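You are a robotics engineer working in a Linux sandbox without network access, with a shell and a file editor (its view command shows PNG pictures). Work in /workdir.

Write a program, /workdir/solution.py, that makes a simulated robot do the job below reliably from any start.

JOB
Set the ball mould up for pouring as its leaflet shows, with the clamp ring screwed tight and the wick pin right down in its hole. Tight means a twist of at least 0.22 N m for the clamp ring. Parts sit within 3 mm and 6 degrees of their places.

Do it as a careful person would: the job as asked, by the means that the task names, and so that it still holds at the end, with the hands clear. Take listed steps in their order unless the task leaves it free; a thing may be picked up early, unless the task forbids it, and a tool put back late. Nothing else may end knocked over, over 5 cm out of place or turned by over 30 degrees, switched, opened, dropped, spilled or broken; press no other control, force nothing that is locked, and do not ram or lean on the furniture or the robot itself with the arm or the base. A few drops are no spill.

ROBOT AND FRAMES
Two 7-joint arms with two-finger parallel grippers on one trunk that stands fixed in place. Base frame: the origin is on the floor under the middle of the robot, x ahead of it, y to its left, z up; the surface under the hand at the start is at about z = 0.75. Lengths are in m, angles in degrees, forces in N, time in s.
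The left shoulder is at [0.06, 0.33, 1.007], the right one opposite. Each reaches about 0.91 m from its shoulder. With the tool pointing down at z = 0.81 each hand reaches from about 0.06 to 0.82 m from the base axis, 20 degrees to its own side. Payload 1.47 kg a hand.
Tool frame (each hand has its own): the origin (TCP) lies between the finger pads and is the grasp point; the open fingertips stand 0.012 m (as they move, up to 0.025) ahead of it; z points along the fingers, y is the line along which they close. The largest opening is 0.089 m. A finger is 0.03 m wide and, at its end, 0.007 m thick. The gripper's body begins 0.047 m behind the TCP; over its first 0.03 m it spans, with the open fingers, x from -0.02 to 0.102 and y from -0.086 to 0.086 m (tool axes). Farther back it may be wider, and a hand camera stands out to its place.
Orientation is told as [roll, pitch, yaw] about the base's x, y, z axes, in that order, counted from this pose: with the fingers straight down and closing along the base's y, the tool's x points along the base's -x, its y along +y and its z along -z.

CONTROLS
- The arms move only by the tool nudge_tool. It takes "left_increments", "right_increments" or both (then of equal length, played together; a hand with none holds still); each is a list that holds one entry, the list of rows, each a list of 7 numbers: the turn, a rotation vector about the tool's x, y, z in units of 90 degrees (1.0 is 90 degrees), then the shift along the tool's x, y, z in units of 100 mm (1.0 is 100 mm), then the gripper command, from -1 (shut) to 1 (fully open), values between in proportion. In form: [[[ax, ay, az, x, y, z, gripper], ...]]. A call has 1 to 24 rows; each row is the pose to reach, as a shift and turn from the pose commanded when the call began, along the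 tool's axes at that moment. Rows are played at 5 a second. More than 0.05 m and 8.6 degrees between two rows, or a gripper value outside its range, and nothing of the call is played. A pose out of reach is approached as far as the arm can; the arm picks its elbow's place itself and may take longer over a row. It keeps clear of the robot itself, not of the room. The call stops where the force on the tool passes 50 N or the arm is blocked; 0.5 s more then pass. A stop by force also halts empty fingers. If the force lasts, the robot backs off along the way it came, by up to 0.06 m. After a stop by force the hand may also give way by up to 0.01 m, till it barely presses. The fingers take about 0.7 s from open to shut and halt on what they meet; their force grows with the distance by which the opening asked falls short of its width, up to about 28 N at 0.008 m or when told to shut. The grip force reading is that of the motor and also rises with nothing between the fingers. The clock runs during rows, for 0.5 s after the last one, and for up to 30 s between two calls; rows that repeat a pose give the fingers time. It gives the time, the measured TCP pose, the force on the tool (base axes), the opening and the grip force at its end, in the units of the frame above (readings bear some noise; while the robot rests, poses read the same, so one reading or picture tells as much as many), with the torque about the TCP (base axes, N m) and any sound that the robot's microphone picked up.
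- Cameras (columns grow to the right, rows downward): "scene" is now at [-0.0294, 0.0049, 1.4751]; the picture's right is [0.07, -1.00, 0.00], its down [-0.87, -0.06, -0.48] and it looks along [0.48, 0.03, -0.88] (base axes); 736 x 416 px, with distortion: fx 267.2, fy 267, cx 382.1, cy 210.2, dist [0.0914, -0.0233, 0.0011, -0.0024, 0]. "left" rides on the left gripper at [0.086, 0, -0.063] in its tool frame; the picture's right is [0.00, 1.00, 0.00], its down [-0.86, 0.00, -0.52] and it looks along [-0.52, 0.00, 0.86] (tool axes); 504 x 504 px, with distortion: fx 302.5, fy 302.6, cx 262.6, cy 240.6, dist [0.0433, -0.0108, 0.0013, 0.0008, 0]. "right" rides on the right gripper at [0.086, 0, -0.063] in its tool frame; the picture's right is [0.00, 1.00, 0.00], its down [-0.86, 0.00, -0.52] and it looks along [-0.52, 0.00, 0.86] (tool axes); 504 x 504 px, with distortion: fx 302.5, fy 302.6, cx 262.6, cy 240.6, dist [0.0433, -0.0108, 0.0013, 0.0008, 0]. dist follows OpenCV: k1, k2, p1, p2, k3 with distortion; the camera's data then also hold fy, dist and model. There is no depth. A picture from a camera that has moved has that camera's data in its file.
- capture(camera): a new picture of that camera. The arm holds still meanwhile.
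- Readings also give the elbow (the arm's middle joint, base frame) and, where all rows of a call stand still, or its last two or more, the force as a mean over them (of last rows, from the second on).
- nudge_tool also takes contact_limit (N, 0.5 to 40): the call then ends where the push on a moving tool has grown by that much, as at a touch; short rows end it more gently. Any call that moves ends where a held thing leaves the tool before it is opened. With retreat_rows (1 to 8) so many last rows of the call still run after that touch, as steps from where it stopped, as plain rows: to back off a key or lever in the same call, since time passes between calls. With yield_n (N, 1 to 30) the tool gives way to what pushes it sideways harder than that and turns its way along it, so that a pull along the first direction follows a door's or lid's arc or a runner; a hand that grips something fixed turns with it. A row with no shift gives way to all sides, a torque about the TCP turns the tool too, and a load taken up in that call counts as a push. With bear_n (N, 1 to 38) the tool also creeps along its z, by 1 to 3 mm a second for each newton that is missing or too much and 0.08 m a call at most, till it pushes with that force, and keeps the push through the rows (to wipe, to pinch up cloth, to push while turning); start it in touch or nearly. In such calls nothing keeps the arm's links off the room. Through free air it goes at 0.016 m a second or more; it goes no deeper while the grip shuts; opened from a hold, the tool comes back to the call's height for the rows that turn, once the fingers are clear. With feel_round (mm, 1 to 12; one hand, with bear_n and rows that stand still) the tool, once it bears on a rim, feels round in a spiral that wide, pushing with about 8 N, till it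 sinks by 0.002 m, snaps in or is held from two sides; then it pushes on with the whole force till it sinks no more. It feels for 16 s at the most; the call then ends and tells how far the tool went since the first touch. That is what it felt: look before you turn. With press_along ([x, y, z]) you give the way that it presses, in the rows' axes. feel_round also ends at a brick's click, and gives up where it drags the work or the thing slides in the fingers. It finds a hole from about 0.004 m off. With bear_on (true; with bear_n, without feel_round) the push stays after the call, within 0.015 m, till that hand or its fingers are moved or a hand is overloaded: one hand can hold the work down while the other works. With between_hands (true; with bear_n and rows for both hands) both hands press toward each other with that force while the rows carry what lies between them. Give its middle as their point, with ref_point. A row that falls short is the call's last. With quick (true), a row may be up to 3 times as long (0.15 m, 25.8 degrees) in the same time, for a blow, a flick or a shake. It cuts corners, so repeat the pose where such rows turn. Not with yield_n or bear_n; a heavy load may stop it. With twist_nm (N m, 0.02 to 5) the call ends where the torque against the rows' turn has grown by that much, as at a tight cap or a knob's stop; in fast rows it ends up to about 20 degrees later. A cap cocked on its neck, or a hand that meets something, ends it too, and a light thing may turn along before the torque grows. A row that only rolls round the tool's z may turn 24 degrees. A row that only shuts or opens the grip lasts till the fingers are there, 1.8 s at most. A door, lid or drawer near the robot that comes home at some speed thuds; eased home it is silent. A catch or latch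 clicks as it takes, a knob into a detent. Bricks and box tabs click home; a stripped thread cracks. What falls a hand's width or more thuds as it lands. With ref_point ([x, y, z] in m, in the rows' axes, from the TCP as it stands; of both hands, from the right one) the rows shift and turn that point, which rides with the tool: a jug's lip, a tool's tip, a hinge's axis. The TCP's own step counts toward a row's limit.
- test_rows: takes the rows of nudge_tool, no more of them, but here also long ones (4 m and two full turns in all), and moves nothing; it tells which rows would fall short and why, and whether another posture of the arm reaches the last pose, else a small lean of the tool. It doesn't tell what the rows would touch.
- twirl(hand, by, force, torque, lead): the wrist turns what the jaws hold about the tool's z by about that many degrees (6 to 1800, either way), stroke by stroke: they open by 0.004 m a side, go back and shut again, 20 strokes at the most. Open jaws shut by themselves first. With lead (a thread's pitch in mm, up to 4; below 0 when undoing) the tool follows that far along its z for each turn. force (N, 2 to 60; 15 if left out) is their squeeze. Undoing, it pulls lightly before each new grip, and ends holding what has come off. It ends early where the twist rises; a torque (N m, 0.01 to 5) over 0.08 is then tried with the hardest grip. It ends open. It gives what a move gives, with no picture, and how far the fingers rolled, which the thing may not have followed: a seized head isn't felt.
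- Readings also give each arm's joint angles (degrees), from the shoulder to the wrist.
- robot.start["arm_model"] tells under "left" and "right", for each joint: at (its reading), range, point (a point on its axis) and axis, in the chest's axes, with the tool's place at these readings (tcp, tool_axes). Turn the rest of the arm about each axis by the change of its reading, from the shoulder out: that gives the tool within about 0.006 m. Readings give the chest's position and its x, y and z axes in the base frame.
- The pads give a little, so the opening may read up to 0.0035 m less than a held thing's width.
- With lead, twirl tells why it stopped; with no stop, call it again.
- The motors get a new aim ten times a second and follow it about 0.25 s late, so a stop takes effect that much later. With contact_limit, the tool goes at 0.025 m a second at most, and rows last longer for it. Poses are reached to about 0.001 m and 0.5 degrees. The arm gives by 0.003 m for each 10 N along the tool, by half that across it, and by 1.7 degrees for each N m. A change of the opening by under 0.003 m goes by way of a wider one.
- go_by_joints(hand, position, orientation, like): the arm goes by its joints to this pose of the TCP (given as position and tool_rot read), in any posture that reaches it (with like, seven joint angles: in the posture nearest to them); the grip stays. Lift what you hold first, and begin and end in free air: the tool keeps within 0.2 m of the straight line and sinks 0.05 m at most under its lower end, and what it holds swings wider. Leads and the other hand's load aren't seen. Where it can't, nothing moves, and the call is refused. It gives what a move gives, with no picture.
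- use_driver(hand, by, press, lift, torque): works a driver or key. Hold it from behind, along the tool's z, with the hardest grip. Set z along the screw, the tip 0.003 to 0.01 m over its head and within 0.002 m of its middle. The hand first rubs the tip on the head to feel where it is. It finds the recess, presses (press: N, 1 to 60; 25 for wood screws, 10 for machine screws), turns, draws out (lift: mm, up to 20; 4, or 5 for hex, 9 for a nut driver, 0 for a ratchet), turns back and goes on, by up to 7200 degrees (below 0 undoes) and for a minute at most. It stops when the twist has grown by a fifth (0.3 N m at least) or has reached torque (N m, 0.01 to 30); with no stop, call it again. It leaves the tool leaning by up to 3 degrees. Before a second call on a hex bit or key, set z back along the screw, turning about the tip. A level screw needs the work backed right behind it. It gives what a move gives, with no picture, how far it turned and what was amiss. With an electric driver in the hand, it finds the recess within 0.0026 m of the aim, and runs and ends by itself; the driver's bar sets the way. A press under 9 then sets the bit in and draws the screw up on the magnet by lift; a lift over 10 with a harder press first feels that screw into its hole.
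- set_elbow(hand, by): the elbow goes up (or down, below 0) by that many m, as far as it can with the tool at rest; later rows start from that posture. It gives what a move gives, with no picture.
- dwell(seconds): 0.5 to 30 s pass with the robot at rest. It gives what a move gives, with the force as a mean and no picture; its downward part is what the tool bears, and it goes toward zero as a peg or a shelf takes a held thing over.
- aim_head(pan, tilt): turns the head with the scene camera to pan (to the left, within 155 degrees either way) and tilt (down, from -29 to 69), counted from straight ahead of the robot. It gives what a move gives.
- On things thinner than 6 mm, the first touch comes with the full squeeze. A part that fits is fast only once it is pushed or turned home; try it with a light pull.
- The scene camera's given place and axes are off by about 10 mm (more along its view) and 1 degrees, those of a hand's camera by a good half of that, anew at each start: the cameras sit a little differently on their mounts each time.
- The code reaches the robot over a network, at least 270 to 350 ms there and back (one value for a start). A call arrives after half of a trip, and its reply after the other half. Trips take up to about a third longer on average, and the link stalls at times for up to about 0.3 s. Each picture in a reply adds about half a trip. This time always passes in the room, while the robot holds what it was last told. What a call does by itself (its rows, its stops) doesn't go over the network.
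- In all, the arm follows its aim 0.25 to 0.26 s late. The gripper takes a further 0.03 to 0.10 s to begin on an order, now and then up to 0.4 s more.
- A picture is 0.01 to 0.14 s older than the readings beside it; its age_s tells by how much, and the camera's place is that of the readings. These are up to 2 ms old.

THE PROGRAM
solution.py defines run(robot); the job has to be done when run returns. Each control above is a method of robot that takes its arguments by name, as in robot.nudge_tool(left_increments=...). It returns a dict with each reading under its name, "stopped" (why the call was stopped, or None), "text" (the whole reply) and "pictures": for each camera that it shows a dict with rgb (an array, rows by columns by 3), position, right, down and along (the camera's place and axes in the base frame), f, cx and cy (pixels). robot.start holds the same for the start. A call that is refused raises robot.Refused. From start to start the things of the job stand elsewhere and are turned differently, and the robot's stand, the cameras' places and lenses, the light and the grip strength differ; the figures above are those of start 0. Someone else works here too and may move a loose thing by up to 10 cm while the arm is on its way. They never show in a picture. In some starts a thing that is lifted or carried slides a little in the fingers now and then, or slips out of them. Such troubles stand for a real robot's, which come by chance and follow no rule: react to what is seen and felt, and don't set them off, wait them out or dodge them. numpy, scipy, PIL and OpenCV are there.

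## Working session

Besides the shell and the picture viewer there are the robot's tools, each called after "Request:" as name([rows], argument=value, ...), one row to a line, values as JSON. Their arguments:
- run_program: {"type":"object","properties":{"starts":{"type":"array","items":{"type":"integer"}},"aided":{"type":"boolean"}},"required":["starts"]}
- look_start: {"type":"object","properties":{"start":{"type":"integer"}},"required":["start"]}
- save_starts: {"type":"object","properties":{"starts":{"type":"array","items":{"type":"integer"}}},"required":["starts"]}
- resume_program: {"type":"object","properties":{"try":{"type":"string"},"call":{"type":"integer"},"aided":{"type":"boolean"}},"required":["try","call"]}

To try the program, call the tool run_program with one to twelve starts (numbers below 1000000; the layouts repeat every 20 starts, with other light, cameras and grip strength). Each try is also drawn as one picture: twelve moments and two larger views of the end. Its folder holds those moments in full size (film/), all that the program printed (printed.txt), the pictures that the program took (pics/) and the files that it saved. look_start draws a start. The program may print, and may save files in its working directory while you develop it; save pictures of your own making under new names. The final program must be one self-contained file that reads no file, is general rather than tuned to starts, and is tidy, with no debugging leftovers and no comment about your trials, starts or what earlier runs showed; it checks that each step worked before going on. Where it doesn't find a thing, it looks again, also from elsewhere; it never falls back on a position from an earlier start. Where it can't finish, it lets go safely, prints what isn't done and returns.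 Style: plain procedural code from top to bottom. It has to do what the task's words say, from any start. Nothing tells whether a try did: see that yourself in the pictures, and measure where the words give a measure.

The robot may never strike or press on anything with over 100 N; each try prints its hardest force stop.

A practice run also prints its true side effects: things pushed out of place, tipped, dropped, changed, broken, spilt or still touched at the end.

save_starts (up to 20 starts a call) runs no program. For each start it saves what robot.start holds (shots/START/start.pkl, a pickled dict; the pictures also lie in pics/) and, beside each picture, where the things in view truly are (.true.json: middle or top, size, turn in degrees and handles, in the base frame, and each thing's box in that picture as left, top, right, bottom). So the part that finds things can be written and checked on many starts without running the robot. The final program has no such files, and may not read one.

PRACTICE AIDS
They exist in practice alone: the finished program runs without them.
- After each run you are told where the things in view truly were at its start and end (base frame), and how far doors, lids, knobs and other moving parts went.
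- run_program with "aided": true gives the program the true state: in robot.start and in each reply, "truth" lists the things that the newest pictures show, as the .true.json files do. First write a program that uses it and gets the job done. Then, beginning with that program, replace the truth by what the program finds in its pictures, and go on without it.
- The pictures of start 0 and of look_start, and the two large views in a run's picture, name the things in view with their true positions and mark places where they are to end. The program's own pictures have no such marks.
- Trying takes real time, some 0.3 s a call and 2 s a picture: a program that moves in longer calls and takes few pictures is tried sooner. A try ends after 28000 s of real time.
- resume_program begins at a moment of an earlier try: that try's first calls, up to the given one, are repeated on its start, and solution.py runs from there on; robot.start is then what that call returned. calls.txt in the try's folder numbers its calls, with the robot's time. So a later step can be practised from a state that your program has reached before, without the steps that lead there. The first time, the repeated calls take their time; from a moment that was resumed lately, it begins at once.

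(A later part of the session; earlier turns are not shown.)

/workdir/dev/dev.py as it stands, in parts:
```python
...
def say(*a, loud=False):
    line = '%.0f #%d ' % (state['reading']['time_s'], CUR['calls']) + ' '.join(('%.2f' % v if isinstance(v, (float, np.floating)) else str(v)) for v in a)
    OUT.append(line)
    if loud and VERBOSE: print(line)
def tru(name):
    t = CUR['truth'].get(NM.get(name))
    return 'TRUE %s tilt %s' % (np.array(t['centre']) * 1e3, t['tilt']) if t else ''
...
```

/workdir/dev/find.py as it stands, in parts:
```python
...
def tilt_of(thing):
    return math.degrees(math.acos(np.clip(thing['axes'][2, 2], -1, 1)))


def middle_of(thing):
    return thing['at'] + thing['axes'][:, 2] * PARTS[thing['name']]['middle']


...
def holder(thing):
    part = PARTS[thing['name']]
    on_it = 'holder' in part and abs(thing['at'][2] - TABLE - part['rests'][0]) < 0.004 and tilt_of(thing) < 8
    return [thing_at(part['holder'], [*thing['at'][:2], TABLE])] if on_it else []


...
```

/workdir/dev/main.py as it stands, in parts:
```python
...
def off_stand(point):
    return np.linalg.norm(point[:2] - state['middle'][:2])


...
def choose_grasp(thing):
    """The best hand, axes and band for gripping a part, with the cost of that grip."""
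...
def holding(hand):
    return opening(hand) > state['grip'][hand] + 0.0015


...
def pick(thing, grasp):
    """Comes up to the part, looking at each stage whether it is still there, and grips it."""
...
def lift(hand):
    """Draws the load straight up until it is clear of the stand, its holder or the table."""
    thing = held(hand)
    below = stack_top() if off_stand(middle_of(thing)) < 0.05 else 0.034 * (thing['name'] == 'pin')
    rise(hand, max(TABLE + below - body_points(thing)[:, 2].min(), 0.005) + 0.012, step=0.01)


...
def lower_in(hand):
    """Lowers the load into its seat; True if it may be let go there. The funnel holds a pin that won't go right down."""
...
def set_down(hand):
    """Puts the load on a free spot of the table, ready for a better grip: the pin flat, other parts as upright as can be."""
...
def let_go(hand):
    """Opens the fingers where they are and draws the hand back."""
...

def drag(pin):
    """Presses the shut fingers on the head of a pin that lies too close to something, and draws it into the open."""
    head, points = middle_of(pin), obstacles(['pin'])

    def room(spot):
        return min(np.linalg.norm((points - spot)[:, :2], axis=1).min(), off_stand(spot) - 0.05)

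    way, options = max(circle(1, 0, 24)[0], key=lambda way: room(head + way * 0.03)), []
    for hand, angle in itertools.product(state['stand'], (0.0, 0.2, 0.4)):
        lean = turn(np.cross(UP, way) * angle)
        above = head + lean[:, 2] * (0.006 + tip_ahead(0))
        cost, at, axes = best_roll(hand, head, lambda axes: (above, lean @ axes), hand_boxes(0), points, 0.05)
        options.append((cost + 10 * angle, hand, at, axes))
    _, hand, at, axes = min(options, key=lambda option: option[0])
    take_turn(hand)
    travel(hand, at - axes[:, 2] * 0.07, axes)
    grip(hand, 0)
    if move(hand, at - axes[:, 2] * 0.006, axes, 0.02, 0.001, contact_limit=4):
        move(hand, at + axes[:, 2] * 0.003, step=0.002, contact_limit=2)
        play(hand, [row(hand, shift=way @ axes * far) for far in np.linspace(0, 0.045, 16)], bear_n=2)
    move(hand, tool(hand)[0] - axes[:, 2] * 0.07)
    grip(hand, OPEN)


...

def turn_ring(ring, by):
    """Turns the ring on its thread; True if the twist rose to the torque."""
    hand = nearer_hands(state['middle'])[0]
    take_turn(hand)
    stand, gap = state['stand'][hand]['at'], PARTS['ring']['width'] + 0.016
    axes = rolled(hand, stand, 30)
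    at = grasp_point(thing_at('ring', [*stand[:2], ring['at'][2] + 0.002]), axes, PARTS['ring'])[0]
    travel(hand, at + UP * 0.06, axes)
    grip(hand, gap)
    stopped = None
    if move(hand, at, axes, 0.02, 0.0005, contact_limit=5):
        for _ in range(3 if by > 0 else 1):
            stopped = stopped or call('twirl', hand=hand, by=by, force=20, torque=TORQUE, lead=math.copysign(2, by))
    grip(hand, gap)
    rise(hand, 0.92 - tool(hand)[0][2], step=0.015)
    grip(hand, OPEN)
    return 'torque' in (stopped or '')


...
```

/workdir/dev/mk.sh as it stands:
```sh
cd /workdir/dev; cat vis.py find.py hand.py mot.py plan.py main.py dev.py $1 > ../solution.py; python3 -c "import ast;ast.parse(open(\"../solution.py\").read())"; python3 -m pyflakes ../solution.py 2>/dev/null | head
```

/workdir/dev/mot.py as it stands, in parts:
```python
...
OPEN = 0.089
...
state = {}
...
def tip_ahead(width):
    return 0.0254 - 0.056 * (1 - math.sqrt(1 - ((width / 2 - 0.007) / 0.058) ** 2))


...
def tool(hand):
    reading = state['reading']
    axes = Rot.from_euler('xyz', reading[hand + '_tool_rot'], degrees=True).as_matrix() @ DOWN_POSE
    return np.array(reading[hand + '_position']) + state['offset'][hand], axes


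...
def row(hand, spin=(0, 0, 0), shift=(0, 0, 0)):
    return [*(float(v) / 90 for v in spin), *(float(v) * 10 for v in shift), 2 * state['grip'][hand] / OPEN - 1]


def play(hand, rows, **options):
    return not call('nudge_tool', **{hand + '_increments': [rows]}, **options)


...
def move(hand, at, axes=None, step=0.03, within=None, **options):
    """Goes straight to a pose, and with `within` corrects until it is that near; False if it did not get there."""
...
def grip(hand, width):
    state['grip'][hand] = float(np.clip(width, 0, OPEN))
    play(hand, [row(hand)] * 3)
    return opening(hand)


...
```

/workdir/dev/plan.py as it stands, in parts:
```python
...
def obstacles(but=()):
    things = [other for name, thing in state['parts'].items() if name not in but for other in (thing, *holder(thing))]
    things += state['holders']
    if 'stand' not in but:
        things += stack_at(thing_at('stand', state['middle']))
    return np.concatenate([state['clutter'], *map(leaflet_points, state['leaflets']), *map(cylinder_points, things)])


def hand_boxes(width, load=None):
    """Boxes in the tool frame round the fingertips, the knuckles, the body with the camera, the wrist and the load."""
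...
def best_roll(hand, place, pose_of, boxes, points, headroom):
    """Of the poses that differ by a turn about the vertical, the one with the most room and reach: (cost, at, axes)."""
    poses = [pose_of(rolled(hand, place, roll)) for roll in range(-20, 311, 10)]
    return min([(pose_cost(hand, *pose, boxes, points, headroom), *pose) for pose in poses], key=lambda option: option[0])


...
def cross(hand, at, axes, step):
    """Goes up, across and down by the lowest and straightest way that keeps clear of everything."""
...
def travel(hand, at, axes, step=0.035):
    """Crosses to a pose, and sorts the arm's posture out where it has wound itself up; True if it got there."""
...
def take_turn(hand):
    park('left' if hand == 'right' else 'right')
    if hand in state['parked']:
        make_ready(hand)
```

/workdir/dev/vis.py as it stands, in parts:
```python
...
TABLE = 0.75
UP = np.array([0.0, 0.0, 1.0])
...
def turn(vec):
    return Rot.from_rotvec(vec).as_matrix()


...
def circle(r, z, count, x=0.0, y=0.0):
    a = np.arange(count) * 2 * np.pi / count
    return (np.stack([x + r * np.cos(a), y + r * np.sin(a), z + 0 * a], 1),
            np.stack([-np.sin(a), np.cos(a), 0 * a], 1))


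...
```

```bash
cd /workdir/dev; cat find.py hand.py
```

```text
MAP_CELL, MAP_SIZE = 0.004, 240
LEAFLET_WIDTH, LEAFLET_HEIGHT, LEAFLET_LEAN = 0.42, 0.265, math.radians(20)
SURE = 0.42

# Looks: colour, patches (radius, height in mm) that show it, middle and blob (radii) of the coloured area, the holder
# and the heights at which the foot rests. Grip: width, narrowest hold, gap between the open fingers, and the heights above
# the foot of the fingertips (hold) and of the gripped band (pivot). Fit: the foot's height above the table where it meets
# its guide (entry) and where it sits (seat), and how far above the seat the fingers may have to let go (drop).
PARTS = {
    'lower': dict(title='lower mould half', colour='metal', patches=[(8, 30), (15, 38), (21, 40)], middle=0.03,
                  blob=(0.022,), rests=[0.0], width=0.052, narrow=0.044, gap=0.074, hold=0.014, pivot=0.026,
                  height=0.041, entry=0.045, seat=0.023, drop=0.0115),
    'seal': dict(title='seal', colour='red', patches=[(24.3, 4)], middle=0.004, holder='rest',
                 blob=(0.028, 0.02), rests=[0.018, 0.0], width=0.052, narrow=0.052, gap=0.074, hold=-0.007, pivot=0.0025,
                 height=0.005, entry=0.064, seat=0.053, drop=0.0105),
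    'upper': dict(title='upper mould half', colour='metal', patches=[(24, 8), (13, 47), (9, 40)], middle=0.022,
                  blob=(0.022,), rests=[0.0], width=0.030, narrow=0.030, gap=0.052, hold=0.029, pivot=0.047,
                  height=0.048, entry=0.064, seat=0.058, drop=0.002),
    'ring': dict(title='clamp ring', colour='black', patches=[(26, 33), (28, 25)], middle=0.025,
                 blob=(0.031, 0.018), rests=[0.0], width=0.060, narrow=0.060, gap=0.082, hold=0.014, pivot=0.024,
                 height=0.035, entry=0.067, seat=0.0425, drop=0.002),
    'pin': dict(title='wick pin', colour='yellow', patches=[(3, 87), (3, 94)], middle=0.09, holder='block',
                blob=(0.005,), rests=[0.008], width=0.012, narrow=0.012, gap=0.034, hold=0.081, pivot=0.09,
                height=0.098, entry=0.06, seat=0.027, drop=0.01),
}
# A pin that lies is gripped by its head, with the fingers shifted toward the top, or else by its shaft.
LYING_PIN_GRIPS = [dict(width=width, narrow=width, gap=width + 0.01, hold=pivot - 0.01, pivot=pivot, shift=shift)
                   for width, pivot, shift in ((0.012, 0.09, 0.005), (0.012, 0.09, 0.012), (0.003, 0.062, 0), (0.003, 0.04, 0))]


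def map_points(middle, z):
    t = (np.arange(MAP_SIZE) - MAP_SIZE / 2) * MAP_CELL
    x, y = np.meshgrid(middle[0] + t, middle[1] + t, indexing='ij')
    return np.stack([x, y, z + 0 * x], -1)


def share(cams, kind, points):
    """For each point: the views that see this colour there, and the views that see it at all."""
    hits, views = np.zeros(points.shape[:-1], np.float32), np.zeros(points.shape[:-1], np.float32)
    for cam in cams:
        seen = in_view(cam, points)
        hits += seen * sample(colour(cam['pic'], kind), project(cam, points))
        views += seen
    return hits, views


def fraction(cams, kind, points):
    hits, views = share(cams, kind, points)
    return hits / np.maximum(views, 1)


def disc(outer, inner=-1.0):
    t = np.arange(-math.ceil(outer / MAP_CELL), math.ceil(outer / MAP_CELL) + 1) * MAP_CELL
    r = np.hypot(t[:, None], t)
    kernel = ((r <= outer) & (r > inner)).astype(np.float32)
    return kernel / kernel.sum()


def spot_stand(cam):
    points = map_points([0.55, 0.0], TABLE + 0.02)
    blue, table = (fraction([cam], kind, points) > 0.5 for kind in ('blue', 'table'))
    count, labels, stats, _ = cv2.connectedComponentsWithStats(blue.astype(np.uint8))
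    best, found = 0.5, None
    for k in range(1, count):
        area = stats[k, 4] * MAP_CELL ** 2
        if 0.004 < area < 0.016:
            blob = (labels == k).astype(np.uint8)
            around = cv2.dilate(blob, np.ones((11, 11), np.uint8)) > cv2.dilate(blob, np.ones((5, 5), np.uint8))
            merit = table[around].mean() * min(area / 0.007, 1)
            if merit > best:
                best, found = merit, points[blob > 0].mean(0) - UP * 0.02
    return found


def find_leaflets(cams, middle):
    points = map_points(middle, TABLE + 0.002)
    table, paper = fraction(cams, 'table', points), fraction(cams, 'paper', points)
    t = np.arange(MAP_SIZE) - MAP_SIZE / 2
    leaflets = []
    for _ in range(2):
        best, found = 0.15, None
        for yaw in np.radians(np.arange(-90, 90, 1.5)):
            axes = turn(UP * yaw)
            cells = (t[:, None, None] * axes[:2, 0] + t[:, None] * axes[:2, 1] + MAP_SIZE / 2)[..., ::-1]
            near, far = sample(table, cells), sample(paper, cells)
            deep = cv2.blur(np.roll(far, -8, 0), (1, 13))
            edge = np.roll(near, 2, 0) * (far + np.roll(far, -1, 0)) / 2 * np.minimum(deep / 0.4, 1) - 0.3 * np.roll(far, 1, 0)
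            merit = cv2.blur(edge, (round(LEAFLET_WIDTH / MAP_CELL), 1), borderType=cv2.BORDER_CONSTANT) * (t[:, None] > 0)
            if merit.max() > best:
                i, j = np.unravel_index(merit.argmax(), merit.shape)
                best, found = merit.max(), thing_at('leaflet', middle + axes @ [t[i] - 1, t[j], 0] * MAP_CELL, axes)
        if found is None:
            break
        leaflets.append(found)
        table[under_leaflet(found, points, 0.03)] = 0
    return leaflets


def under_leaflet(leaflet, points, margin):
    q = (points - leaflet['at']) @ leaflet['axes']
    return (q[..., 0] > -margin) & (abs(q[..., 1]) < LEAFLET_WIDTH / 2 + margin)


def leaflet_points(leaflet):
    y, z = np.meshgrid(np.linspace(-0.5, 0.5, 29) * LEAFLET_WIDTH, np.linspace(0, LEAFLET_HEIGHT, 18))
    return leaflet['at'] + np.stack([z * math.tan(LEAFLET_LEAN), y, z], -1).reshape(-1, 3) @ leaflet['axes'].T


def map_table(cams, middle, leaflets, known):
    """Returns spots well inside the table's edge, and points that may belong to other things on it."""
    ground = map_points(middle, TABLE)
    hits, views = share(cams, 'table', ground)
    free = cv2.morphologyEx((hits > 0.6).astype(np.uint8), cv2.MORPH_OPEN, np.ones((2, 2), np.uint8))
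    _, labels, stats, _ = cv2.connectedComponentsWithStats(free)
    top = np.argwhere(labels == 1 + stats[1:, 4].argmax())[:, ::-1].astype(np.int32)
    inset = cv2.distanceTransform(cv2.fillConvexPoly(np.zeros_like(free), cv2.convexHull(top), 1), cv2.DIST_L2, 3) * MAP_CELL
    for leaflet in leaflets:
        views[under_leaflet(leaflet, ground, 0.015)] = 0
    spots = ground[::5, ::5][((inset > 0.07) & (views > 0))[::5, ::5]]
    blocked = (inset > 0.014) & (free == 0) & (views > 0)
    for thing in known:
        blocked &= np.linalg.norm(ground[..., :2] - thing['at'][:2], axis=-1) > (0.07 if thing['name'] == 'stand' else 0.048)
    blocked = cv2.morphologyEx(blocked.astype(np.uint8), cv2.MORPH_OPEN, np.ones((3, 3), np.uint8)) > 0
    points = ground[::2, ::2][blocked[::2, ::2]]
    cloud = [points + UP * 0.015]
    for z in (0.035, 0.06, 0.085, 0.11):
        points = points[share(cams, 'table', points + UP * z)[0] < 0.6]
        cloud.append(points + UP * z)
    return spots, np.concatenate(cloud)


def tilt_of(thing):
    return math.degrees(math.acos(np.clip(thing['axes'][2, 2], -1, 1)))


def middle_of(thing):
    return thing['at'] + thing['axes'][:, 2] * PARTS[thing['name']]['middle']


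def body_points(thing):
    own = np.concatenate([circle(r, z, 12)[0] for r, z in SHAPES[thing['name']]['body']])
    return thing['at'] + own @ thing['axes'].T / 1000


def holder(thing):
    part = PARTS[thing['name']]
    on_it = 'holder' in part and abs(thing['at'][2] - TABLE - part['rests'][0]) < 0.004 and tilt_of(thing) < 8
    return [thing_at(part['holder'], [*thing['at'][:2], TABLE])] if on_it else []


def coloured(thing, cams):
    """How well the colours agree with the part being there, from 0 to 1."""
    part = PARTS[thing['name']]
    checks = [(part['colour'], part['patches'])]
    if thing['name'] == 'seal' and holder(thing):
        checks.append(('wood', [(8, 2), (14, 2)]))
    agreement = 1.0
    for kind, patches in checks:
        points = np.concatenate([circle(r, z, 16)[0] for r, z in patches]) / 1000
        hits, views = share(cams, kind, thing['at'] + points @ thing['axes'].T)
        agreement *= min(2 * hits.sum() / max(views.sum(), 8), 1.0)
    return agreement


def best_views(cams, point, count):
    around = point + circle(0.03, 0, 8)[0]
    merit = [in_view(cam, around).mean() * unit(cam['at'] - point)[2] ** 2 / np.linalg.norm(cam['at'] - point) ** 0.5
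             * (in_view(cam, around).mean() > 0.6) for cam in cams]
    return [cams[k] for k in np.argsort(merit)[::-1][:count] if merit[k] > 0]


def settle(thing, cams, reach):
    """Finds a part again that may be this far to the side of where it is taken to be."""
    lean = 0.01 * (thing['name'] == 'pin' and bool(holder(thing)))
    return locate(thing, cams, reach, holder(thing), (0.003, 0.003, 0, lean, lean, 0))


def blobs(name, cams, middle, height, taken, leaflets):
    """Spots at this height that have the part's colour and size, each with its merit."""
    part, points = PARTS[name], map_points(middle, TABLE + height)
    tint = fraction(cams, part['colour'], points)
    beside = cv2.filter2D(fraction(cams, 'table', map_points(middle, TABLE)), -1, disc(0.075, 0.05))
    blob = cv2.filter2D(tint, -1, disc(*part['blob'])) - cv2.filter2D(tint, -1, disc(0.065, 0.045))
    blob *= np.clip(beside / 0.4, 0, 1) ** 2
    for leaflet in leaflets:
        blob[under_leaflet(leaflet, points, 0.0)] *= 0.3
    for spot in taken:
        blob[np.linalg.norm(points[..., :2] - spot[:2], axis=-1) < 0.036] = 0
    found = []
    while blob.max() > 0.08 and len(found) < 6:
        spot = points[np.unravel_index(blob.argmax(), blob.shape)]
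        found.append((blob.max(), spot))
        blob[np.linalg.norm(points - spot, axis=-1) < 0.035] = 0
    return found


def find_upright(name, cams, middle, taken, leaflets):
    """The part standing on the table or on its holder, with its merit."""
    part, shifts, tried = PARTS[name], lattice(0.02, 0.002), []
    for rest in part['rests']:
        for _, spot in blobs(name, cams, middle, rest + part['middle'], taken, leaflets):
            views, thing = best_views(cams, spot, 3), thing_at(name, spot - UP * part['middle'])
            if views:
                scores = edge_scores(thing, views, shifts, holder(thing))
                thing['at'] += shifts[scores.argmax()]
                tried.append((scores.max() * coloured(thing, views), thing, views))
    best, found = 0.0, None
    for _, thing, views in sorted(tried, key=lambda entry: -entry[0])[:3]:
        thing, support = settle(thing, views, 0.002)
        if support * coloured(thing, views) > best:
            best, found = support * coloured(thing, views), thing
    return found, best


def refine(guess, cams, others):
    """Fits a part's place and tilt to the views; returns it with its merit."""
    name = 'pin' if guess['name'] == 'head' else guess['name']
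    frame, pivot = guess['axes'], PARTS[name]['middle']
    x, support = adjust(lambda x: [(cam, moved(guess, x, frame, pivot), others) for cam in cams],
                        (0.001, 0.001, 0.002, 0.03, 0.03, 0), (2.5, 1.5, 1.0))
    thing = dict(moved(guess, x, frame, pivot), name=name)
    return thing, support * coloured(thing, cams)


def find_on_stand(name, cams, stack):
    """The part upright on the stand, at its seat or above it, with its merit."""
    guess = thing_at('head' if name == 'pin' else name, stack[0]['at'] + UP * PARTS[name]['seat'])
    shifts = lattice(0.009 if name == 'pin' else 0.003, 0.001)
    shifts = (shifts + np.arange(-0.008 if name == 'ring' else -0.002, 0.0241, 0.001)[:, None, None] * UP).reshape(-1, 3)
    guess['at'] += shifts[edge_scores(guess, cams, shifts, stack).argmax()]
    return refine(guess, cams, stack)


def lying_flat(pin, cams, others):
    """Fits the pin as lying on the table with its head and its tip; that is likelier than any other pose."""
    axes = Rot.from_euler('yz', [math.radians(87), math.atan2(*pin['axes'][1::-1, 2])]).as_matrix()
    guess = thing_at('pin', np.array([*middle_of(pin)[:2], TABLE + 0.006]) - axes[:, 2] * PARTS['pin']['middle'], axes)
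    pin, support = locate(guess, cams, 0.006, others, (0.003, 0.003, 0, 0, 0, 0.05))
    return pin, 1.12 * support * coloured(pin, cams)


def cube(reach, step):
    return (lattice(reach, step) + lattice(reach, step, UP, (0, 0, 0))[::round(2 * reach / step) + 1, None]).reshape(-1, 3)


def find_any_way(name, cams, spot, stack, props):
    """The part near this spot, however it lies on the table or leans on the stack or other props, with its merit."""
    part, thin = PARTS[name], name == 'pin'
    slack = 0.009 if thin else 0.005
    highest = max([slack] + [0.11 if prop['name'] == 'stand' else 0.04 for prop in stack + props
                             if np.linalg.norm(spot[:2] - prop['at'][:2]) < 0.07])
    points = (lattice(0.04, 0.004) + np.arange(0.002, 0.15, 0.004)[:, None, None] * UP).reshape(-1, 3) + [*spot[:2], TABLE]
    tint = np.ones(len(points))
    for cam in cams:
        spread = 0.8 * part['blob'][0] * cam['pic']['f'] / np.linalg.norm(cam['at'] - spot)
        tint *= sample(cv2.GaussianBlur(colour(cam['pic'], part['colour']), (0, 0), spread), project(cam, points)) + 0.02
    points = points[np.argsort(-tint)[:100 if thin else 700]]
    step, tried = math.radians(7 if thin else 14), []
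    for tilt in np.arange(0, math.pi / (1 + (name == 'seal')) + 0.1, step):
        for heading in np.linspace(0, 2 * math.pi, max(round(2 * math.pi * math.sin(tilt) / step), 1), endpoint=False):
            axes = Rot.from_euler('yz', [tilt, heading]).as_matrix()
            thing = thing_at(name, points[0] - axes[:, 2] * part['middle'], axes)
            own, shifts = body_points(thing), points - points[0]
            lowest = own[:, 2].min() + shifts[:, 2] - TABLE
            shifts = shifts[(lowest > -slack) & (lowest < highest)]
            shifts = shifts[inside(own[::5] + shifts[:, None], stack).mean(1) < (0.4 if thin else 0.2)]
            if len(shifts):
                scores = edge_scores(thing, cams, shifts, blur=2.5)
                tried.append((scores.max(), dict(thing, at=thing['at'] + shifts[scores.argmax()])))
    for keep, angle, shifts, blur in ((16, step / 2, cube(0.004, 0.002), 1.2), (8, step / 4, cube(0.002, 0.001), 0.6),
                                      (5, step / 8, cube(0.001, 0.001), 0)):
        guesses, tried = sorted(tried, key=lambda entry: -entry[0])[:keep], []
        for _, guess in guesses:
            turned = [moved(guess, np.r_[0, 0, 0, spin], guess['axes'], part['middle']) for spin in lattice(angle, angle)]
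            scores = np.array([edge_scores(thing, cams, shifts, stack + props, blur) for thing in turned])
            i, k = np.unravel_index(scores.argmax(), scores.shape)
            tried.append((scores.max(), dict(turned[i], at=turned[i]['at'] + shifts[k])))
    fits = [refine(guess, cams, stack + props) for _, guess in tried]
    if thin:
        fits += [lying_flat(guess, cams, stack + props) for _, guess in tried]
    fits = [fit for fit in fits if inside(body_points(fit[0]), stack).mean() < (0.4 if thin else 0.1)]
    return max(fits, key=lambda fit: fit[1], default=(None, 0.0))


def fit_in_hand(cam, thing, frame):
    """Where a held part is, given where it was gripped: it may have slid down or tilted between the pads.
    Returns the part and the share of its outline that the picture bears out."""
    pivot = PARTS['pin' if thing['name'] == 'head' else thing['name']]['pivot']
    slides = np.array([(x, 0, z) for x in range(-6, 7) for z in range(-6, 7)]) @ frame.T / 1000
    slides = np.concatenate([slides, slides - UP * 0.013])
    sideways = np.linalg.norm(slides[:, :2], axis=1)
    tried = []
    for sway in np.radians(np.arange(-12, 13, 3)):
        for tilt in np.radians(np.arange(-24, 25, 3)):
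            tilted = moved(thing, np.array([0, 0, 0, sway, tilt, 0]), frame, pivot)
            scores = edge_scores(tilted, [cam], slides) - 12 * sideways - 0.1 * math.hypot(sway, tilt)
            tried.append((scores.max(), dict(tilted, at=tilted['at'] + slides[scores.argmax()])))
    guesses = [(thing, (0.0001, 0.0002, 0.0002, 0.0005, 0.0005, 0), 0.08)]
    guesses += [(guess, (0.0002, 0.0002, 0.002, 0.01, 0.02, 0), 0.0) for _, guess in sorted(tried, key=lambda entry: -entry[0])[:3]]
    fits = []
    for guess, sigma, bonus in guesses:
        x, support = adjust(lambda x: [(cam, moved(guess, x, frame, pivot), ())], sigma, (2.5, 1.5, 1.0))
        fits.append((support + bonus, moved(guess, x, frame, pivot), support))
    _, found, support = max(fits, key=lambda entry: entry[0])
    return (found if differs(found, thing) else thing), support


def differs(thing, other, by=0.0025):
    return np.linalg.norm(thing['at'] - other['at']) > by or thing['axes'][:, 2] @ other['axes'][:, 2] < math.cos(math.radians(2.5))


def shaft_evidence(cam, points, side):
    """From 0 to 1 for each point: how much the picture shows a thin bar running through it."""
    img = np.log(cv2.GaussianBlur(cam['pic']['rgb'].astype(np.float32), (0, 0), 0.7) + 25)
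    strip = [sample(img, project(cam, points + side * across / 1000)) for across in (-4.0, -2.8, -0.8, 0, 0.8, 2.8, 4.0)]
    inner = np.minimum(*(np.linalg.norm(np.array(strip[2:5]) - strip[k], axis=-1).mean(0) for k in (1, 5)))
    outer = (np.linalg.norm(strip[0] - strip[1], axis=-1) + np.linalg.norm(strip[6] - strip[5], axis=-1)) / 2
    bar = np.maximum(inner - 1.5 * outer - 0.6 * np.linalg.norm(strip[1] - strip[5], axis=-1), 0)
    return bar / (bar + 0.06)


def fit_pin(cams, pin):
    """Where the held pin is, given where it was gripped. The views and the pin are in the tool's frame."""
    pivot, side, eye = PARTS['pin']['pivot'], np.array([0.0, 1.0, 0.0]), cams[0]['at']
    head, ray = middle_of(pin), unit(middle_of(pin) - eye)
    across = unit(np.cross(side, ray))
    across *= np.sign(across @ (pin['at'] - head))
    angles = np.radians(np.arange(14, 80, 0.25))[:, None]
    ends = head + pivot * (np.cos(angles) * ray + np.sin(angles) * across)
    rays = unit(ends - eye)
    along = np.arctan2(rays @ across, rays @ ray)
    grade = along / math.atan2((pin['at'] - eye) @ across, (pin['at'] - eye) @ ray)
    lines = np.array([ends + side * (near + lean * grade)[:, None] / 1000
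                      for near in np.arange(-2, 2.1, 0.5) for lean in np.arange(-4, 4.1, 0.5)])
    evidence = np.mean([shaft_evidence(cam, lines, side) for cam in cams], 0)
    gain = np.cumsum((evidence - 0.27) * np.gradient(along), axis=1)
    sight = unit(lines[np.unravel_index(gain.argmax(), gain.shape)] - eye)
    best, found = -np.inf, pin
    for x in np.arange(-4, 4.1, 1) / 1000:
        for slide in np.arange(-2, 14.1, 1) / 1000:
            middle = head - pin['axes'][:, 2] * slide + np.cross(side, pin['axes'][:, 2]) * x
            depth = (middle - eye) @ sight
            tip = eye + sight * (depth + math.sqrt(max(pivot ** 2 - np.sum((middle - eye) ** 2) + depth ** 2, 0)))
            axes = swing(pin['axes'][:, 2], middle - tip) @ pin['axes']
            guess = thing_at('head', middle - axes[:, 2] * pivot, axes)
            score = edge_scores(guess, cams, side * np.arange(-1, 1.1, 0.5)[:, None] / 1000).max() - 30 * abs(x) - 8 * abs(slide)
            if score > best:
                best, found = score, dict(guess, name='pin')
    return found if differs(found, pin, 0.004) else pin
```

```bash
cd /workdir/dev; cat mot.py plan.py dev.py tr1.py sm.sh
```

```text
CAMERA_AT = np.array([0.086, 0.0, -0.063])
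CAMERA_AXES = np.array([[0, 1, 0], [-0.8552, 0, -0.5182], [-0.5182, 0, 0.8552]]).T
OPEN = 0.089
SIDE = {'left': 1, 'right': -1}
state = {}


def facing(yaw, pitch=0.0):
    return Rot.from_euler('yz', [pitch, yaw], degrees=True).as_matrix() @ DOWN_POSE


def tip_ahead(width):
    return 0.0254 - 0.056 * (1 - math.sqrt(1 - ((width / 2 - 0.007) / 0.058) ** 2))


def call(control, **arguments):
    """Works a control and keeps its reading; returns why it stopped, or None."""
    try:
        state['reading'] = getattr(state['robot'], control)(**arguments)
    except state['robot'].Refused as refusal:
        return f'refused: {refusal}'
    return state['reading']['stopped']


def tool(hand):
    reading = state['reading']
    axes = Rot.from_euler('xyz', reading[hand + '_tool_rot'], degrees=True).as_matrix() @ DOWN_POSE
    return np.array(reading[hand + '_position']) + state['offset'][hand], axes


def opening(hand):
    return state['reading'][hand + '_gripper_width']


def joints(hand):
    return state['reading'][hand + '_joint angles']


def poses_along(path, step, degrees=7.5):
    poses = []
    for (at, axes), (goal, goal_axes) in zip(path, path[1:]):
        spin = Rot.from_matrix(axes.T @ goal_axes).as_rotvec()
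        count = math.ceil(max(np.linalg.norm(goal - at) / step, np.degrees(np.linalg.norm(spin)) / degrees, 1e-6))
        poses += [(at + (goal - at) * t, axes @ turn(spin * t)) for t in np.arange(1, count + 1) / count]
    return poses


def row(hand, spin=(0, 0, 0), shift=(0, 0, 0)):
    return [*(float(v) / 90 for v in spin), *(float(v) * 10 for v in shift), 2 * state['grip'][hand] / OPEN - 1]


def play(hand, rows, **options):
    return not call('nudge_tool', **{hand + '_increments': [rows]}, **options)


def follow(hand, path, step, **options):
    """Goes through the poses of the path; False if something stopped the hand."""
    for _ in range(12):
        start, frame = tool(hand)
        legs = [poses_along(leg, step) for leg in zip([(start, frame), *path], path)]
        poses = [(k, pose) for k, leg in enumerate(legs) for pose in leg + leg[-1:]]
        rows = [row(hand, Rot.from_matrix(frame.T @ axes).as_rotvec(degrees=True), (at - start) @ frame)
                for _, (at, axes) in poses[:24]]
        if not play(hand, rows, **options):
            return False
        if len(poses) <= 24:
            break
        path = path[poses[24][0]:]
    return True


def arrived(hand, at, axes, within=0.004, degrees=3.0):
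    now, frame = tool(hand)
    return np.linalg.norm(now - at) < within and Rot.from_matrix(frame.T @ axes).magnitude() < math.radians(degrees)


def move(hand, at, axes=None, step=0.03, within=None, **options):
    """Goes straight to a pose, and with `within` corrects until it is that near; False if it did not get there."""
    axes = tool(hand)[1] if axes is None else axes
    for _ in range(4 if within else 1):
        if not follow(hand, [(np.array(at, float), axes)], step, **options):
            return False
        if within and arrived(hand, at, axes, within, 0.3):
            break
    return arrived(hand, at, axes)


def rise(hand, by, **options):
    return move(hand, tool(hand)[0] + UP * by, **options)


def grip(hand, width):
    state['grip'][hand] = float(np.clip(width, 0, OPEN))
    play(hand, [row(hand)] * 3)
    return opening(hand)


def look(hand):
    pic = state['robot'].capture(camera=hand)['pictures'][hand]
    nominal = camera(pic)
    axes = nominal['axes'] @ CAMERA_AXES.T
    at = nominal['at'] - axes @ CAMERA_AT
    state['offsets'][hand].append(at - state['reading'][hand + '_position'])
    state['offset'][hand] = np.median(state['offsets'][hand], 0)
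    pic['tool'] = (at, axes, opening(hand))
    return camera(pic, state['mount'][hand])


def in_tool_frame(cam):
    at, axes, width = cam['pic']['tool']
    return dict(pic=dict(cam['pic'], tool=(np.zeros(3), np.eye(3), width)), at=(cam['at'] - at) @ axes, axes=axes.T @ cam['axes'])


SHOULDER = {hand: np.array([0.06, 0.33 * side, 1.007]) for hand, side in SIDE.items()}
ARM, WRIST, WRIST_OFFSET = 0.649, 0.247, 0.076
READY_JOINTS = (28, 5, 0, 100, 0, 85, -150)


def cylinder_points(thing):
    r, height = np.max(SHAPES[thing['name']]['body'], 0)
    r = {'stand': 26, 'block': 38}.get(thing['name'], r)
    own = [circle(r * k, z, 16)[0] for z in np.linspace(0, height, 2 + int(height / 20)) for k in (0.4, 1)]
    return thing['at'] + np.concatenate(own) @ thing['axes'].T / 1000


def stack_at(stand):
    """The stand and the parts fitted so far."""
    return [stand] + [thing_at(name, stand['at'] + UP * PARTS[name]['seat']) for name in state['fitted']]


def stack_top():
    return max([0.045] + [PARTS[name]['seat'] + PARTS[name]['height'] for name in state['fitted']])


def obstacles(but=()):
    things = [other for name, thing in state['parts'].items() if name not in but for other in (thing, *holder(thing))]
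    things += state['holders']
    if 'stand' not in but:
        things += stack_at(thing_at('stand', state['middle']))
    return np.concatenate([state['clutter'], *map(leaflet_points, state['leaflets']), *map(cylinder_points, things)])


def hand_boxes(width, load=None):
    """Boxes in the tool frame round the fingertips, the knuckles, the body with the camera, the wrist and the load."""
    tip, half = tip_ahead(width), width / 2
    boxes = [((-0.016, -half - 0.01, tip - 0.025), (0.016, half + 0.01, tip)),
             ((-0.02, -half - 0.03, -0.047), (0.02, half + 0.03, tip - 0.025)),
             ((-0.02, -0.086, -0.11), (0.102, 0.086, -0.047)),
             ((-0.05, -0.05, -0.32), (0.05, 0.05, -0.077))]
    if load:
        points = cylinder_points(load)
        boxes.append((points.min(0), points.max(0)))
    low, high = np.moveaxis(np.array(boxes), 1, 0)
    return (low + high) / 2, (high - low) / 2


def over_table(at, axes, boxes):
    return at[2] + boxes[0] @ axes[2] - boxes[1] @ abs(axes[2]) - TABLE


def clearance(at, axes, boxes, points):
    middles, halves = boxes
    points = points[np.linalg.norm(points - at + axes[:, 2] * 0.1, axis=1) < 0.26]
    outside = abs(((points - at) @ axes)[:, None] - middles) - halves
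    distance = np.linalg.norm(np.maximum(outside, 0), axis=2) + np.minimum(outside.max(2), 0)
    return distance.min(initial=over_table(at, axes, boxes)[2:4].min())


def crowding(at, axes, boxes, points):
    room = clearance(at, axes, boxes, points)
    return (max(0.025 - room, 0) / 0.01) ** 2 + 80 * min(max((0.003 - room) / 0.008, 0), 1)


def overreach(hand, at, axes):
    x, y, z = (at - SHOULDER[hand]) @ axes
    return math.hypot(math.hypot(x, y) - WRIST_OFFSET, z - WRIST) - ARM


def strain(hand, at, axes):
    over = overreach(hand, at, axes)
    return (max(over + 0.03, 0) / 0.012) ** 2 + 100 * (over > -0.004) + (min(over + 0.33, 0) / 0.05) ** 2


def heading(hand, at):
    return math.degrees(math.atan2(*(at - SHOULDER[hand])[1::-1]))


def yaw_of(axes):
    back = swing(axes[:, 2], -UP) @ axes[:, 0]
    return math.degrees(math.atan2(-back[1], -back[0]))


def roll_of(hand, at, axes):
    """How far the wrist is rolled from the end of its range, where the camera is toward the shoulder."""
    return (SIDE[hand] * (yaw_of(axes) - heading(hand, at)) + 30) % 360 - 30


def rolled(hand, at, roll, pitch=0.0):
    return facing(heading(hand, at) + SIDE[hand] * roll, pitch)


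def roll_cost(roll):
    return min(((roll - 30) / 100) ** 2, 2) + (min(roll, 0) / 15) ** 2 + (max(roll - 300, 0) / 10) ** 2


def pose_cost(hand, at, axes, boxes, points, headroom):
    return roll_cost(roll_of(hand, at, axes)) + crowding(at, axes, boxes, points) + strain(hand, at + UP * headroom, axes)


def best_roll(hand, place, pose_of, boxes, points, headroom):
    """Of the poses that differ by a turn about the vertical, the one with the most room and reach: (cost, at, axes)."""
    poses = [pose_of(rolled(hand, place, roll)) for roll in range(-20, 311, 10)]
    return min([(pose_cost(hand, *pose, boxes, points, headroom), *pose) for pose in poses], key=lambda option: option[0])


def drawn_in(hand, at, axes):
    """The place itself, or one nearer to the shoulder if it is at the limit of the arm's reach."""
    return at + unit((SHOULDER[hand] - at) * [1, 1, 0]) * 1.1 * max(overreach(hand, at, axes) + 0.012, 0)


def within_reach(hand, at, axes):
    """The nearest place toward the robot where the hand reaches and keeps off the leaflets."""
    at = drawn_in(hand, np.array(at, float), axes)
    for leaflet in state['leaflets'] * 25:
        if clearance(at, axes, hand_boxes(OPEN), leaflet_points(leaflet)) < 0.025:
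            at = at - leaflet['axes'][:, 0] * 0.01
    return at


def cross(hand, at, axes, step):
    """Goes up, across and down by the lowest and straightest way that keeps clear of everything."""
    start, frame = tool(hand)
    points, boxes = obstacles(), hand_boxes(opening(hand), state['load'])
    roll = roll_of(hand, start, frame)
    roll += 360 * round((joints(hand)[6] + 175 - roll) / 360)
    yaw_by = SIDE[hand] * (roll_of(hand, at, axes) - roll) + heading(hand, at) - heading(hand, start)
    halfway = swing(-UP, frame[:, 2] + axes[:, 2]) @ facing(yaw_of(frame) + yaw_by / 2)
    inward = -unit((start + at) * [1, 1, 0])
    best, way = np.inf, None
    for lift in (0, 0.015, 0.03, 0.045, 0.06, 0.08, 0.1, 0.13, 0.16, 0.2):
        level = min(start[2], at[2]) + lift
        first, last = (drawn_in(hand, np.array([*p[:2], level]), turned) if level > p[2] else p
                       for p, turned in ((start, frame), (at, axes)))
        for detour in (0, 0.08, 0.16):
            path = [(first, frame), ((first + last) / 2 + inward * detour, halfway), (last, axes), (at, axes)]
            cost = (lift + detour) / 0.05
            for pose in poses_along(path[:3], 0.02, 15):
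                if cost < best:
                    cost += crowding(*pose, boxes, points) + strain(hand, *pose) / 5 + 5 * (over_table(*pose, boxes).min() < 0.008)
            if cost < best:
                best, way = cost, path if detour or abs(yaw_by) > 120 else path[:1] + path[2:]
    way = [pose for pose, before in zip(way, [(start, frame), *way]) if pose[1] is not before[1] or np.any(pose[0] != before[0])]
    return follow(hand, way or [(at, axes)], step) and arrived(hand, at, axes)


def make_ready(hand):
    """Takes the arm, high over the table, into the posture that has all joints far from their limits."""
    at = np.array([0.39, 0.16 * SIDE[hand], 1.06])
    if hand not in state['parked']:
        cross(hand, at, facing(0), 0.035)
    if tool(hand)[0][2] > 1.04:
        call('go_by_joints', hand=hand, position=at.tolist(), orientation=[0.0, 0.0, 0.0], like=list(READY_JOINTS))
    state['parked'].discard(hand)


def travel(hand, at, axes, step=0.035):
    """Crosses to a pose, and sorts the arm's posture out where it has wound itself up; True if it got there."""
    there = cross(hand, at, axes, step)
    stuck = not state['reading']['stopped'] and not arrived(hand, at, axes, 0.02, 10)
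    if stuck or abs(joints(hand)[0]) > (150 if state['load'] else 110) or abs(joints(hand)[4]) > 160:
        make_ready(hand)
        there = cross(hand, at, axes, step)
    return there


def park(hand):
    if hand not in state['parked']:
        if tool(hand)[0][2] < 0.92:
            rise(hand, 0.92 - tool(hand)[0][2])
        cross(hand, np.array([0.28, 0.40 * SIDE[hand], 1.08]), facing(25 * SIDE[hand]), 0.045)
        state['parked'].add(hand)


def take_turn(hand):
    park('left' if hand == 'right' else 'right')
    if hand in state['parked']:
        make_ready(hand)


# ---- dev layer
import pickle, time, sys, traceback
np.set_printoptions(suppress=True, linewidth=170, precision=1)
LOG, OUT, VERBOSE = [], [], False
NM = {'lower': 'lower mould half', 'upper': 'upper mould half', 'seal': 'mould seal', 'ring': 'clamp ring', 'pin': 'wick pin'}
CUR = {'calls': 0, 'truth': {}}
def say(*a, loud=False):
    line = '%.0f #%d ' % (state['reading']['time_s'], CUR['calls']) + ' '.join(('%.2f' % v if isinstance(v, (float, np.floating)) else str(v)) for v in a)
    OUT.append(line)
    if loud and VERBOSE: print(line)
def tru(name):
    t = CUR['truth'].get(NM.get(name))
    return 'TRUE %s tilt %s' % (np.array(t['centre']) * 1e3, t['tilt']) if t else ''
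def ctr(t):
    if not t: return 'NONE'
    n = 'pin' if t['name'] == 'head' else t['name']
    return '%s c%s tilt %.1f' % (t['name'], (t['at'] + t['axes'][:, 2] * PARTS[n]['height'] / 2) * 1e3, tilt_of(t))
def callers():
    return [f.name for f in traceback.extract_stack()[::-1] if f.name not in ('g', 'callers', 'watch', '<lambda>', '<listcomp>', 'call', 'play', 'follow', 'look')]
REL = {}
def watch(k, a, r):
    for t in r.get('truth') or []: CUR['truth'][t['name']] = t
    if not state['load'] or k != 'nudge_tool' or 'let_go' in callers():
        if not state['load']: REL.clear()
        return
    h = 'left' if 'left_increments' in a else 'right'
    for t in r.get('truth') or []:
        if t['name'] == NM[state['load']['name']]:
            ax = Rot.from_euler('xyz', r[h + '_tool_rot'], degrees=True).as_matrix() @ DOWN_POSE
            rel = (np.array(t['centre']) - r[h + '_position']) @ ax * 1e3
            if 'rel' in REL and np.linalg.norm(rel - REL['rel']) > 2.8:
                say('  REL', t['name'], REL['rel'], REL['tilt'], '->', rel, t['tilt'], 'w', r[h + '_gripper_width'] * 1e3, callers()[:3], loud=True)
            REL.update(rel=rel, tilt=t['tilt'])
class Proxy:
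    def __init__(self, robot): self._r = robot; self.start = robot.start; self.Refused = robot.Refused
    def __getattr__(self, k):
        f = getattr(self._r, k)
        def g(**a):
            CUR['calls'] += 1
            try: r = f(**a)
            except self.Refused as e:
                say('REFUSED', k, e, callers()[:3], loud=True); raise
            watch(k, a, r)
            h = a.get('hand') or ('left' if 'left_increments' in a else 'right')
            if k == 'capture':
                cam = a['camera']; p = r['pictures'][cam]
                LOG.append(dict(tag=' '.join(callers()[:2]), hand=cam, pic=dict(p), things=[], truth=r.get('truth'), load=state['load'], t=state['reading']['time_s'], fitted=list(state['fitted']),
                                reading={k: v for k, v in state['reading'].items() if k not in ('pictures', 'truth', 'text')}))
            elif k in ('twirl', 'go_by_joints') or 'feel_round' in a or r.get('stopped'):
                say('  ', k, 'feel' * ('feel_round' in a), h, callers()[:2], np.array(r[h + '_position']) * 1e3, r[h + '_tool_rot'], 'F', r[h + '_contact_force'], 'w', r[h + '_gripper_width'] * 1e3, '|', str(r['stopped'])[:150].split('; the commanded')[0].split('hand): ')[-1], r.get('fingers rolled', ''),
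                    np.round(r[h + '_joint angles']) if k == 'go_by_joints' else '', loud=bool(r['stopped']) and 'asked' not in r['stopped'] and 'sank' not in r['stopped'])
            return r
        return g
def wrap(name, after=None, before=None):
    f = globals()[name]
    def g(*a, **k):
        b = before(*a, **k) if before else None
        r = f(*a, **k)
        if after: after(r, b, *a, **k)
        return r
    globals()[name] = g
def a_look(r, b, hand):
    LOG[-1]['mount'] = state['mount'][hand]; LOG[-1]['pic']['tool'] = r['pic']['tool']
    if state['load']: LOG[-1]['things'] = [held(hand)]
def a_settle(r, b, thing, cams, reach):
    if 'find_upright' not in callers():
        LOG[-1]['things'] = [r[0]]; say('  settle', ctr(r[0]), r[1], tru(thing['name']))
def a_see(r, b, h, *a):
    if r: LOG[-1]['things'] = [held(h, r)]
    say('  see', ctr(r and held(h, r)), 'was', ctr(held(h)), tru(state['load']['name']), loud=not r or differs(r, state['load'], 0.004))
def a_examine(r, b, name, spot):
    for L in LOG[-3:]: L.update(things=[r] if r else [], name=name, spot=spot)
    say('  examine', spot[:2] * 1e3, ctr(r), tru(name), loud=not r or not seated(r))
wrap('look', a_look); wrap('settle', a_settle); wrap('see_load', a_see); wrap('examine', a_examine)
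for fn in ('find_upright', 'find_on_stand', 'find_any_way'):
    wrap(fn, lambda r, b, name, *a, fn=fn: say('    ' + fn, ctr(r[0]), r[1], tru(name)))
wrap('fit_in_hand', lambda r, b, *a: say('    in hand', ctr(r[0]), r[1]))
wrap('find_leaflets', lambda r, b, *a: say('  leaflets', [(l['at'][:2] * 1e3, round(math.degrees(math.atan2(l['axes'][1, 0], l['axes'][0, 0])))) for l in r]))
wrap('calibrate', lambda r, b, *a: say('  cal', r and (r[0] * 1e3, r[1]['at'] * 1e3, round(r[2], 2))))
wrap('choose_grasp', lambda r, b, t: say('GRASP', t['name'], r['hand'], Rot.from_matrix(r['axes'] @ DOWN_POSE).as_euler('xyz', degrees=True), r['band']['pivot'] + r['band'].get('shift', 0), 'cost %.0f' % r['cost'], r['straight_in'], loud=not r['straight_in'] or r['axes'][2, 2] > -0.995))
wrap('pick', lambda r, b, t, a: r or say('PICK FAILED', t['name'], CUR.get('w'), loud=True))
wrap('grip', lambda r, b, h, w: CUR.update(w=(CUR.get('w', ()) + (round(r * 1e3),))[-3:]))
wrap('head_upright', lambda r, b, h: say('  head upright', r, tru('pin'), loud=not r))
wrap('lower_in', lambda r, b, h: r or say('LOWER_IN FAILED', state['load']['name'], opening(h) * 1e3, loud=True))
wrap('set_down', lambda r, b, h: say('SET DOWN', ctr(held(h)), tru(state['load']['name']), state['reading'][h + '_tool_rot'], loud=True))
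wrap('cross', lambda r, b, h, at, ax, s: (r and abs(joints(h)[0]) < 110) or say('  cross', r, h, callers()[1:4], at * 1e3, (tool(h)[0] - at) * 1e3, np.round(joints(h)), loud=not r))
wrap('holding', lambda r, b, h: r or say('  not holding', callers()[:2], opening(h) * 1e3, tool(h)[0] * 1e3, state['reading'].get('sound', ''), [k for k in state['reading'] if 'soun' in k or 'hear' in k]))
wrap('drag', lambda r, b, p: say('DRAG done', tru('pin')))
TROUBLE = None
_run = run
def run(robot):
    try:
        if TROUBLE: TROUBLE(robot)
        _run(Proxy(robot))
    except Exception:
        traceback.print_exc(file=sys.stdout)
    finally:
        pickle.dump(dict(log=LOG, state={k: v for k, v in state.items() if k not in ('robot', 'reading')}), open('log.pkl', 'wb'))
        open('trace.txt', 'w').write('\n'.join(OUT) + '\n')
def TROUBLE(robot):
    rng = np.random.default_rng(int(abs(robot.start['left_position'][0]) * 1e4) + SEED)
    done = {}
    real = globals()['see_load']
    def g(hand, hover, axes):
        name = state['load']['name']
        done[name] = done.get(name, 0) + 1
        if done[name] > TIMES.get(name, 1) or rng.random() > CHANCE[name]:
            done[name] = 9
            return real(hand, hover, axes)
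        a = rng.uniform(0, 2 * np.pi)
        foot = held(hand)['at']
        if rng.random() < NEAR_PICK and off_stand(foot) > 0.06:
            r = rng.uniform(0.005, 0.06)
            goal = foot + unit((hover - foot) * [1, 1, 0]) * r
            goal[2] = rng.uniform(foot[2], hover[2] + 0.02)
            kind = 'pick'
        else:
            r = rng.uniform(*(OFFSET[name]))
            goal = hover + r * np.array([np.cos(a), np.sin(a), 0])
            kind = 'stand'
        at, ax = upright_pose(goal, axes)
        if not travel(hand, at, ax, 0.025): return None
        say('=== DROP', name, kind, r * 1e3, tru(name), loud=True)
        w = state['grip'][hand]
        grip(hand, PARTS[name]['width'] + 0.02)
        rise(hand, 0.02)
        grip(hand, w)
        return None
    globals()['see_load'] = g
SEED = 2
NEAR_PICK = 0.55
TIMES = dict(pin=2)
CHANCE = dict(lower=0, seal=0.3, upper=0, ring=0, pin=1)
OFFSET = dict(lower=(0.005, 0.04), seal=(0.005, 0.06), upper=(0.005, 0.04), ring=(0.005, 0.04), pin=(0.015, 0.08))
# summary of a run: sm.sh 015
for d in ../runs/$1_*; do echo "== $d"; grep -h "DRAG\|DROP\|GRASP\|FAILED\|SET DOWN\|examine\|REFUSED\|left the tool" $d/trace.txt | python3 -c "
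import sys,re
L=[l.rstrip() for l in sys.stdin]
prev=False
for l in L:
    if 'GRASP' in l and l.endswith('True') and re.search(r'\[ *-?[0-2]\.\d? +-?[0-2]\.\d? ',l): continue
    if 'LOWER_IN FAILED' in l and prev: prev=False; continue
    prev='DROP' in l
    if 'examine' in l and 'NONE' in l: continue
    if 'cross' in l and 'left the' not in l: continue
    if 'examine' in l:
        m=re.search(r'c\[(.*?)\] tilt (\S+) TRUE \[(.*?)\] tilt (\S+)',l)
        if m:
            import math
            a=list(map(float,m[1].split())); b=list(map(float,m[3].split())); e=math.dist(a,b)
            s=list(map(float,re.search(r'examine \[(.*?)\]',l)[1].split()))
            if e<3 and float(m[2])<4 and math.dist(s,a[:2])<4 and a[2]>790: continue
            l=l.split('examine')[0]+'found %s err %.0f tilt %s/%s at %s'%(l.split('] ')[1].split()[0],e,m[2],m[4],[int(v) for v in b])
    print(re.sub(r' +',' ',re.sub(r' #\d+','',l))[:110])
" | head -${2:-22}; tail -3 $d/printed.txt; done
```

```bash
cd /workdir/dev; python3 - <<'E'
s=open('main.py').read()
a=s.index('def drag(pin):'); b=s.index('def turn_ring')
new='''def drag(thing):
    """Draws a part that lies too close to something into the open, with the shut fingers on the pin's head or in the seal's hole."""
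    middle, points = middle_of(thing), obstacles([thing['name']])

    def room(spot):
        return min(np.linalg.norm((points - spot)[:, :2], axis=1).min(), off_stand(spot) - 0.05)

    way, options = max(circle(1, 0, 24)[0], key=lambda way: room(middle + way * 0.03)), []
    touch = middle + UP * 0.006 if thing['name'] == 'pin' else np.array([*middle[:2], TABLE]) + way * 0.003
    for hand, angle in itertools.product(state['stand'], (0.0, 0.2, 0.4)):
        lean = turn(np.cross(UP, way) * angle)
        above = touch + lean[:, 2] * tip_ahead(0)
        cost, at, axes = best_roll(hand, middle, lambda axes: (above, lean @ axes), hand_boxes(0), points, 0.05)
        options.append((cost + 10 * angle, hand, at, axes))
    _, hand, at, axes = min(options, key=lambda option: option[0])
    take_turn(hand)
    travel(hand, at - axes[:, 2] * 0.07, axes)
    grip(hand, 0)
    if move(hand, at - axes[:, 2] * 0.012, axes, 0.02, 0.001, contact_limit=4):
        move(hand, at + axes[:, 2] * 0.003, step=0.002, contact_limit=2)
        play(hand, [row(hand, shift=way @ axes * far) for far in np.linspace(0, 0.045, 16)], bear_n=2)
    move(hand, tool(hand)[0] - axes[:, 2] * 0.07)
    grip(hand, OPEN)


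def transfer(thing):
    """Takes a part to its seat or, if it lies badly or will not go in, to a better place on the table."""
    grasp = choose_grasp(thing)
    name, hand = thing['name'], grasp['hand']
    flat = tilt_of(thing) > 45 if name == 'pin' else name == 'seal' and tilt_of(thing) < 35 and middle_of(thing)[2] < TABLE + 0.018
    if flat and grasp['cost'] > 60 + 10 * state['drags'].count(name):
        state['drags'].append(name)
        drag(thing)
        picked = False
    else:
        take_turn(hand)
        picked = pick(thing, grasp)
    del state['parts'][name]
    state['last'][name] = middle_of(thing)
    state['holders'] += holder(thing)
    if not picked:
        state['failed'].append(grasp)
        return
    state['unchecked'] = True
    lift(hand)
    if holding(hand) and not (grasp['straight_in'] and lower_in(hand)) and holding(hand):
        set_down(hand)
    let_go(hand)


'''
s=s[:a]+new+s[b:]
s=s.replace("drags=0","drags=[]")
open('main.py','w').write(s)
d=open('dev.py').read()
d=d.replace("say('DRAG done', tru('pin'))","say('DRAG done', tru(p['name']))")
open('dev.py','w').write(d)
t=open('tr1.py').read()
t=t[:t.index('SEED = 2')]+'''SEED = 3
NEAR_PICK = 0.5
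TIMES = dict()
CHANCE = dict(lower=0.6, seal=0.0, upper=0.6, ring=0.6, pin=0)
OFFSET = dict(lower=(0.005, 0.05), seal=(0.005, 0.06), upper=(0.005, 0.05), ring=(0.005, 0.05), pin=(0.015, 0.08))
'''
open('tr1.py','w').write(t)
E
sh mk.sh tr1.py
```

```text
(no output)
```

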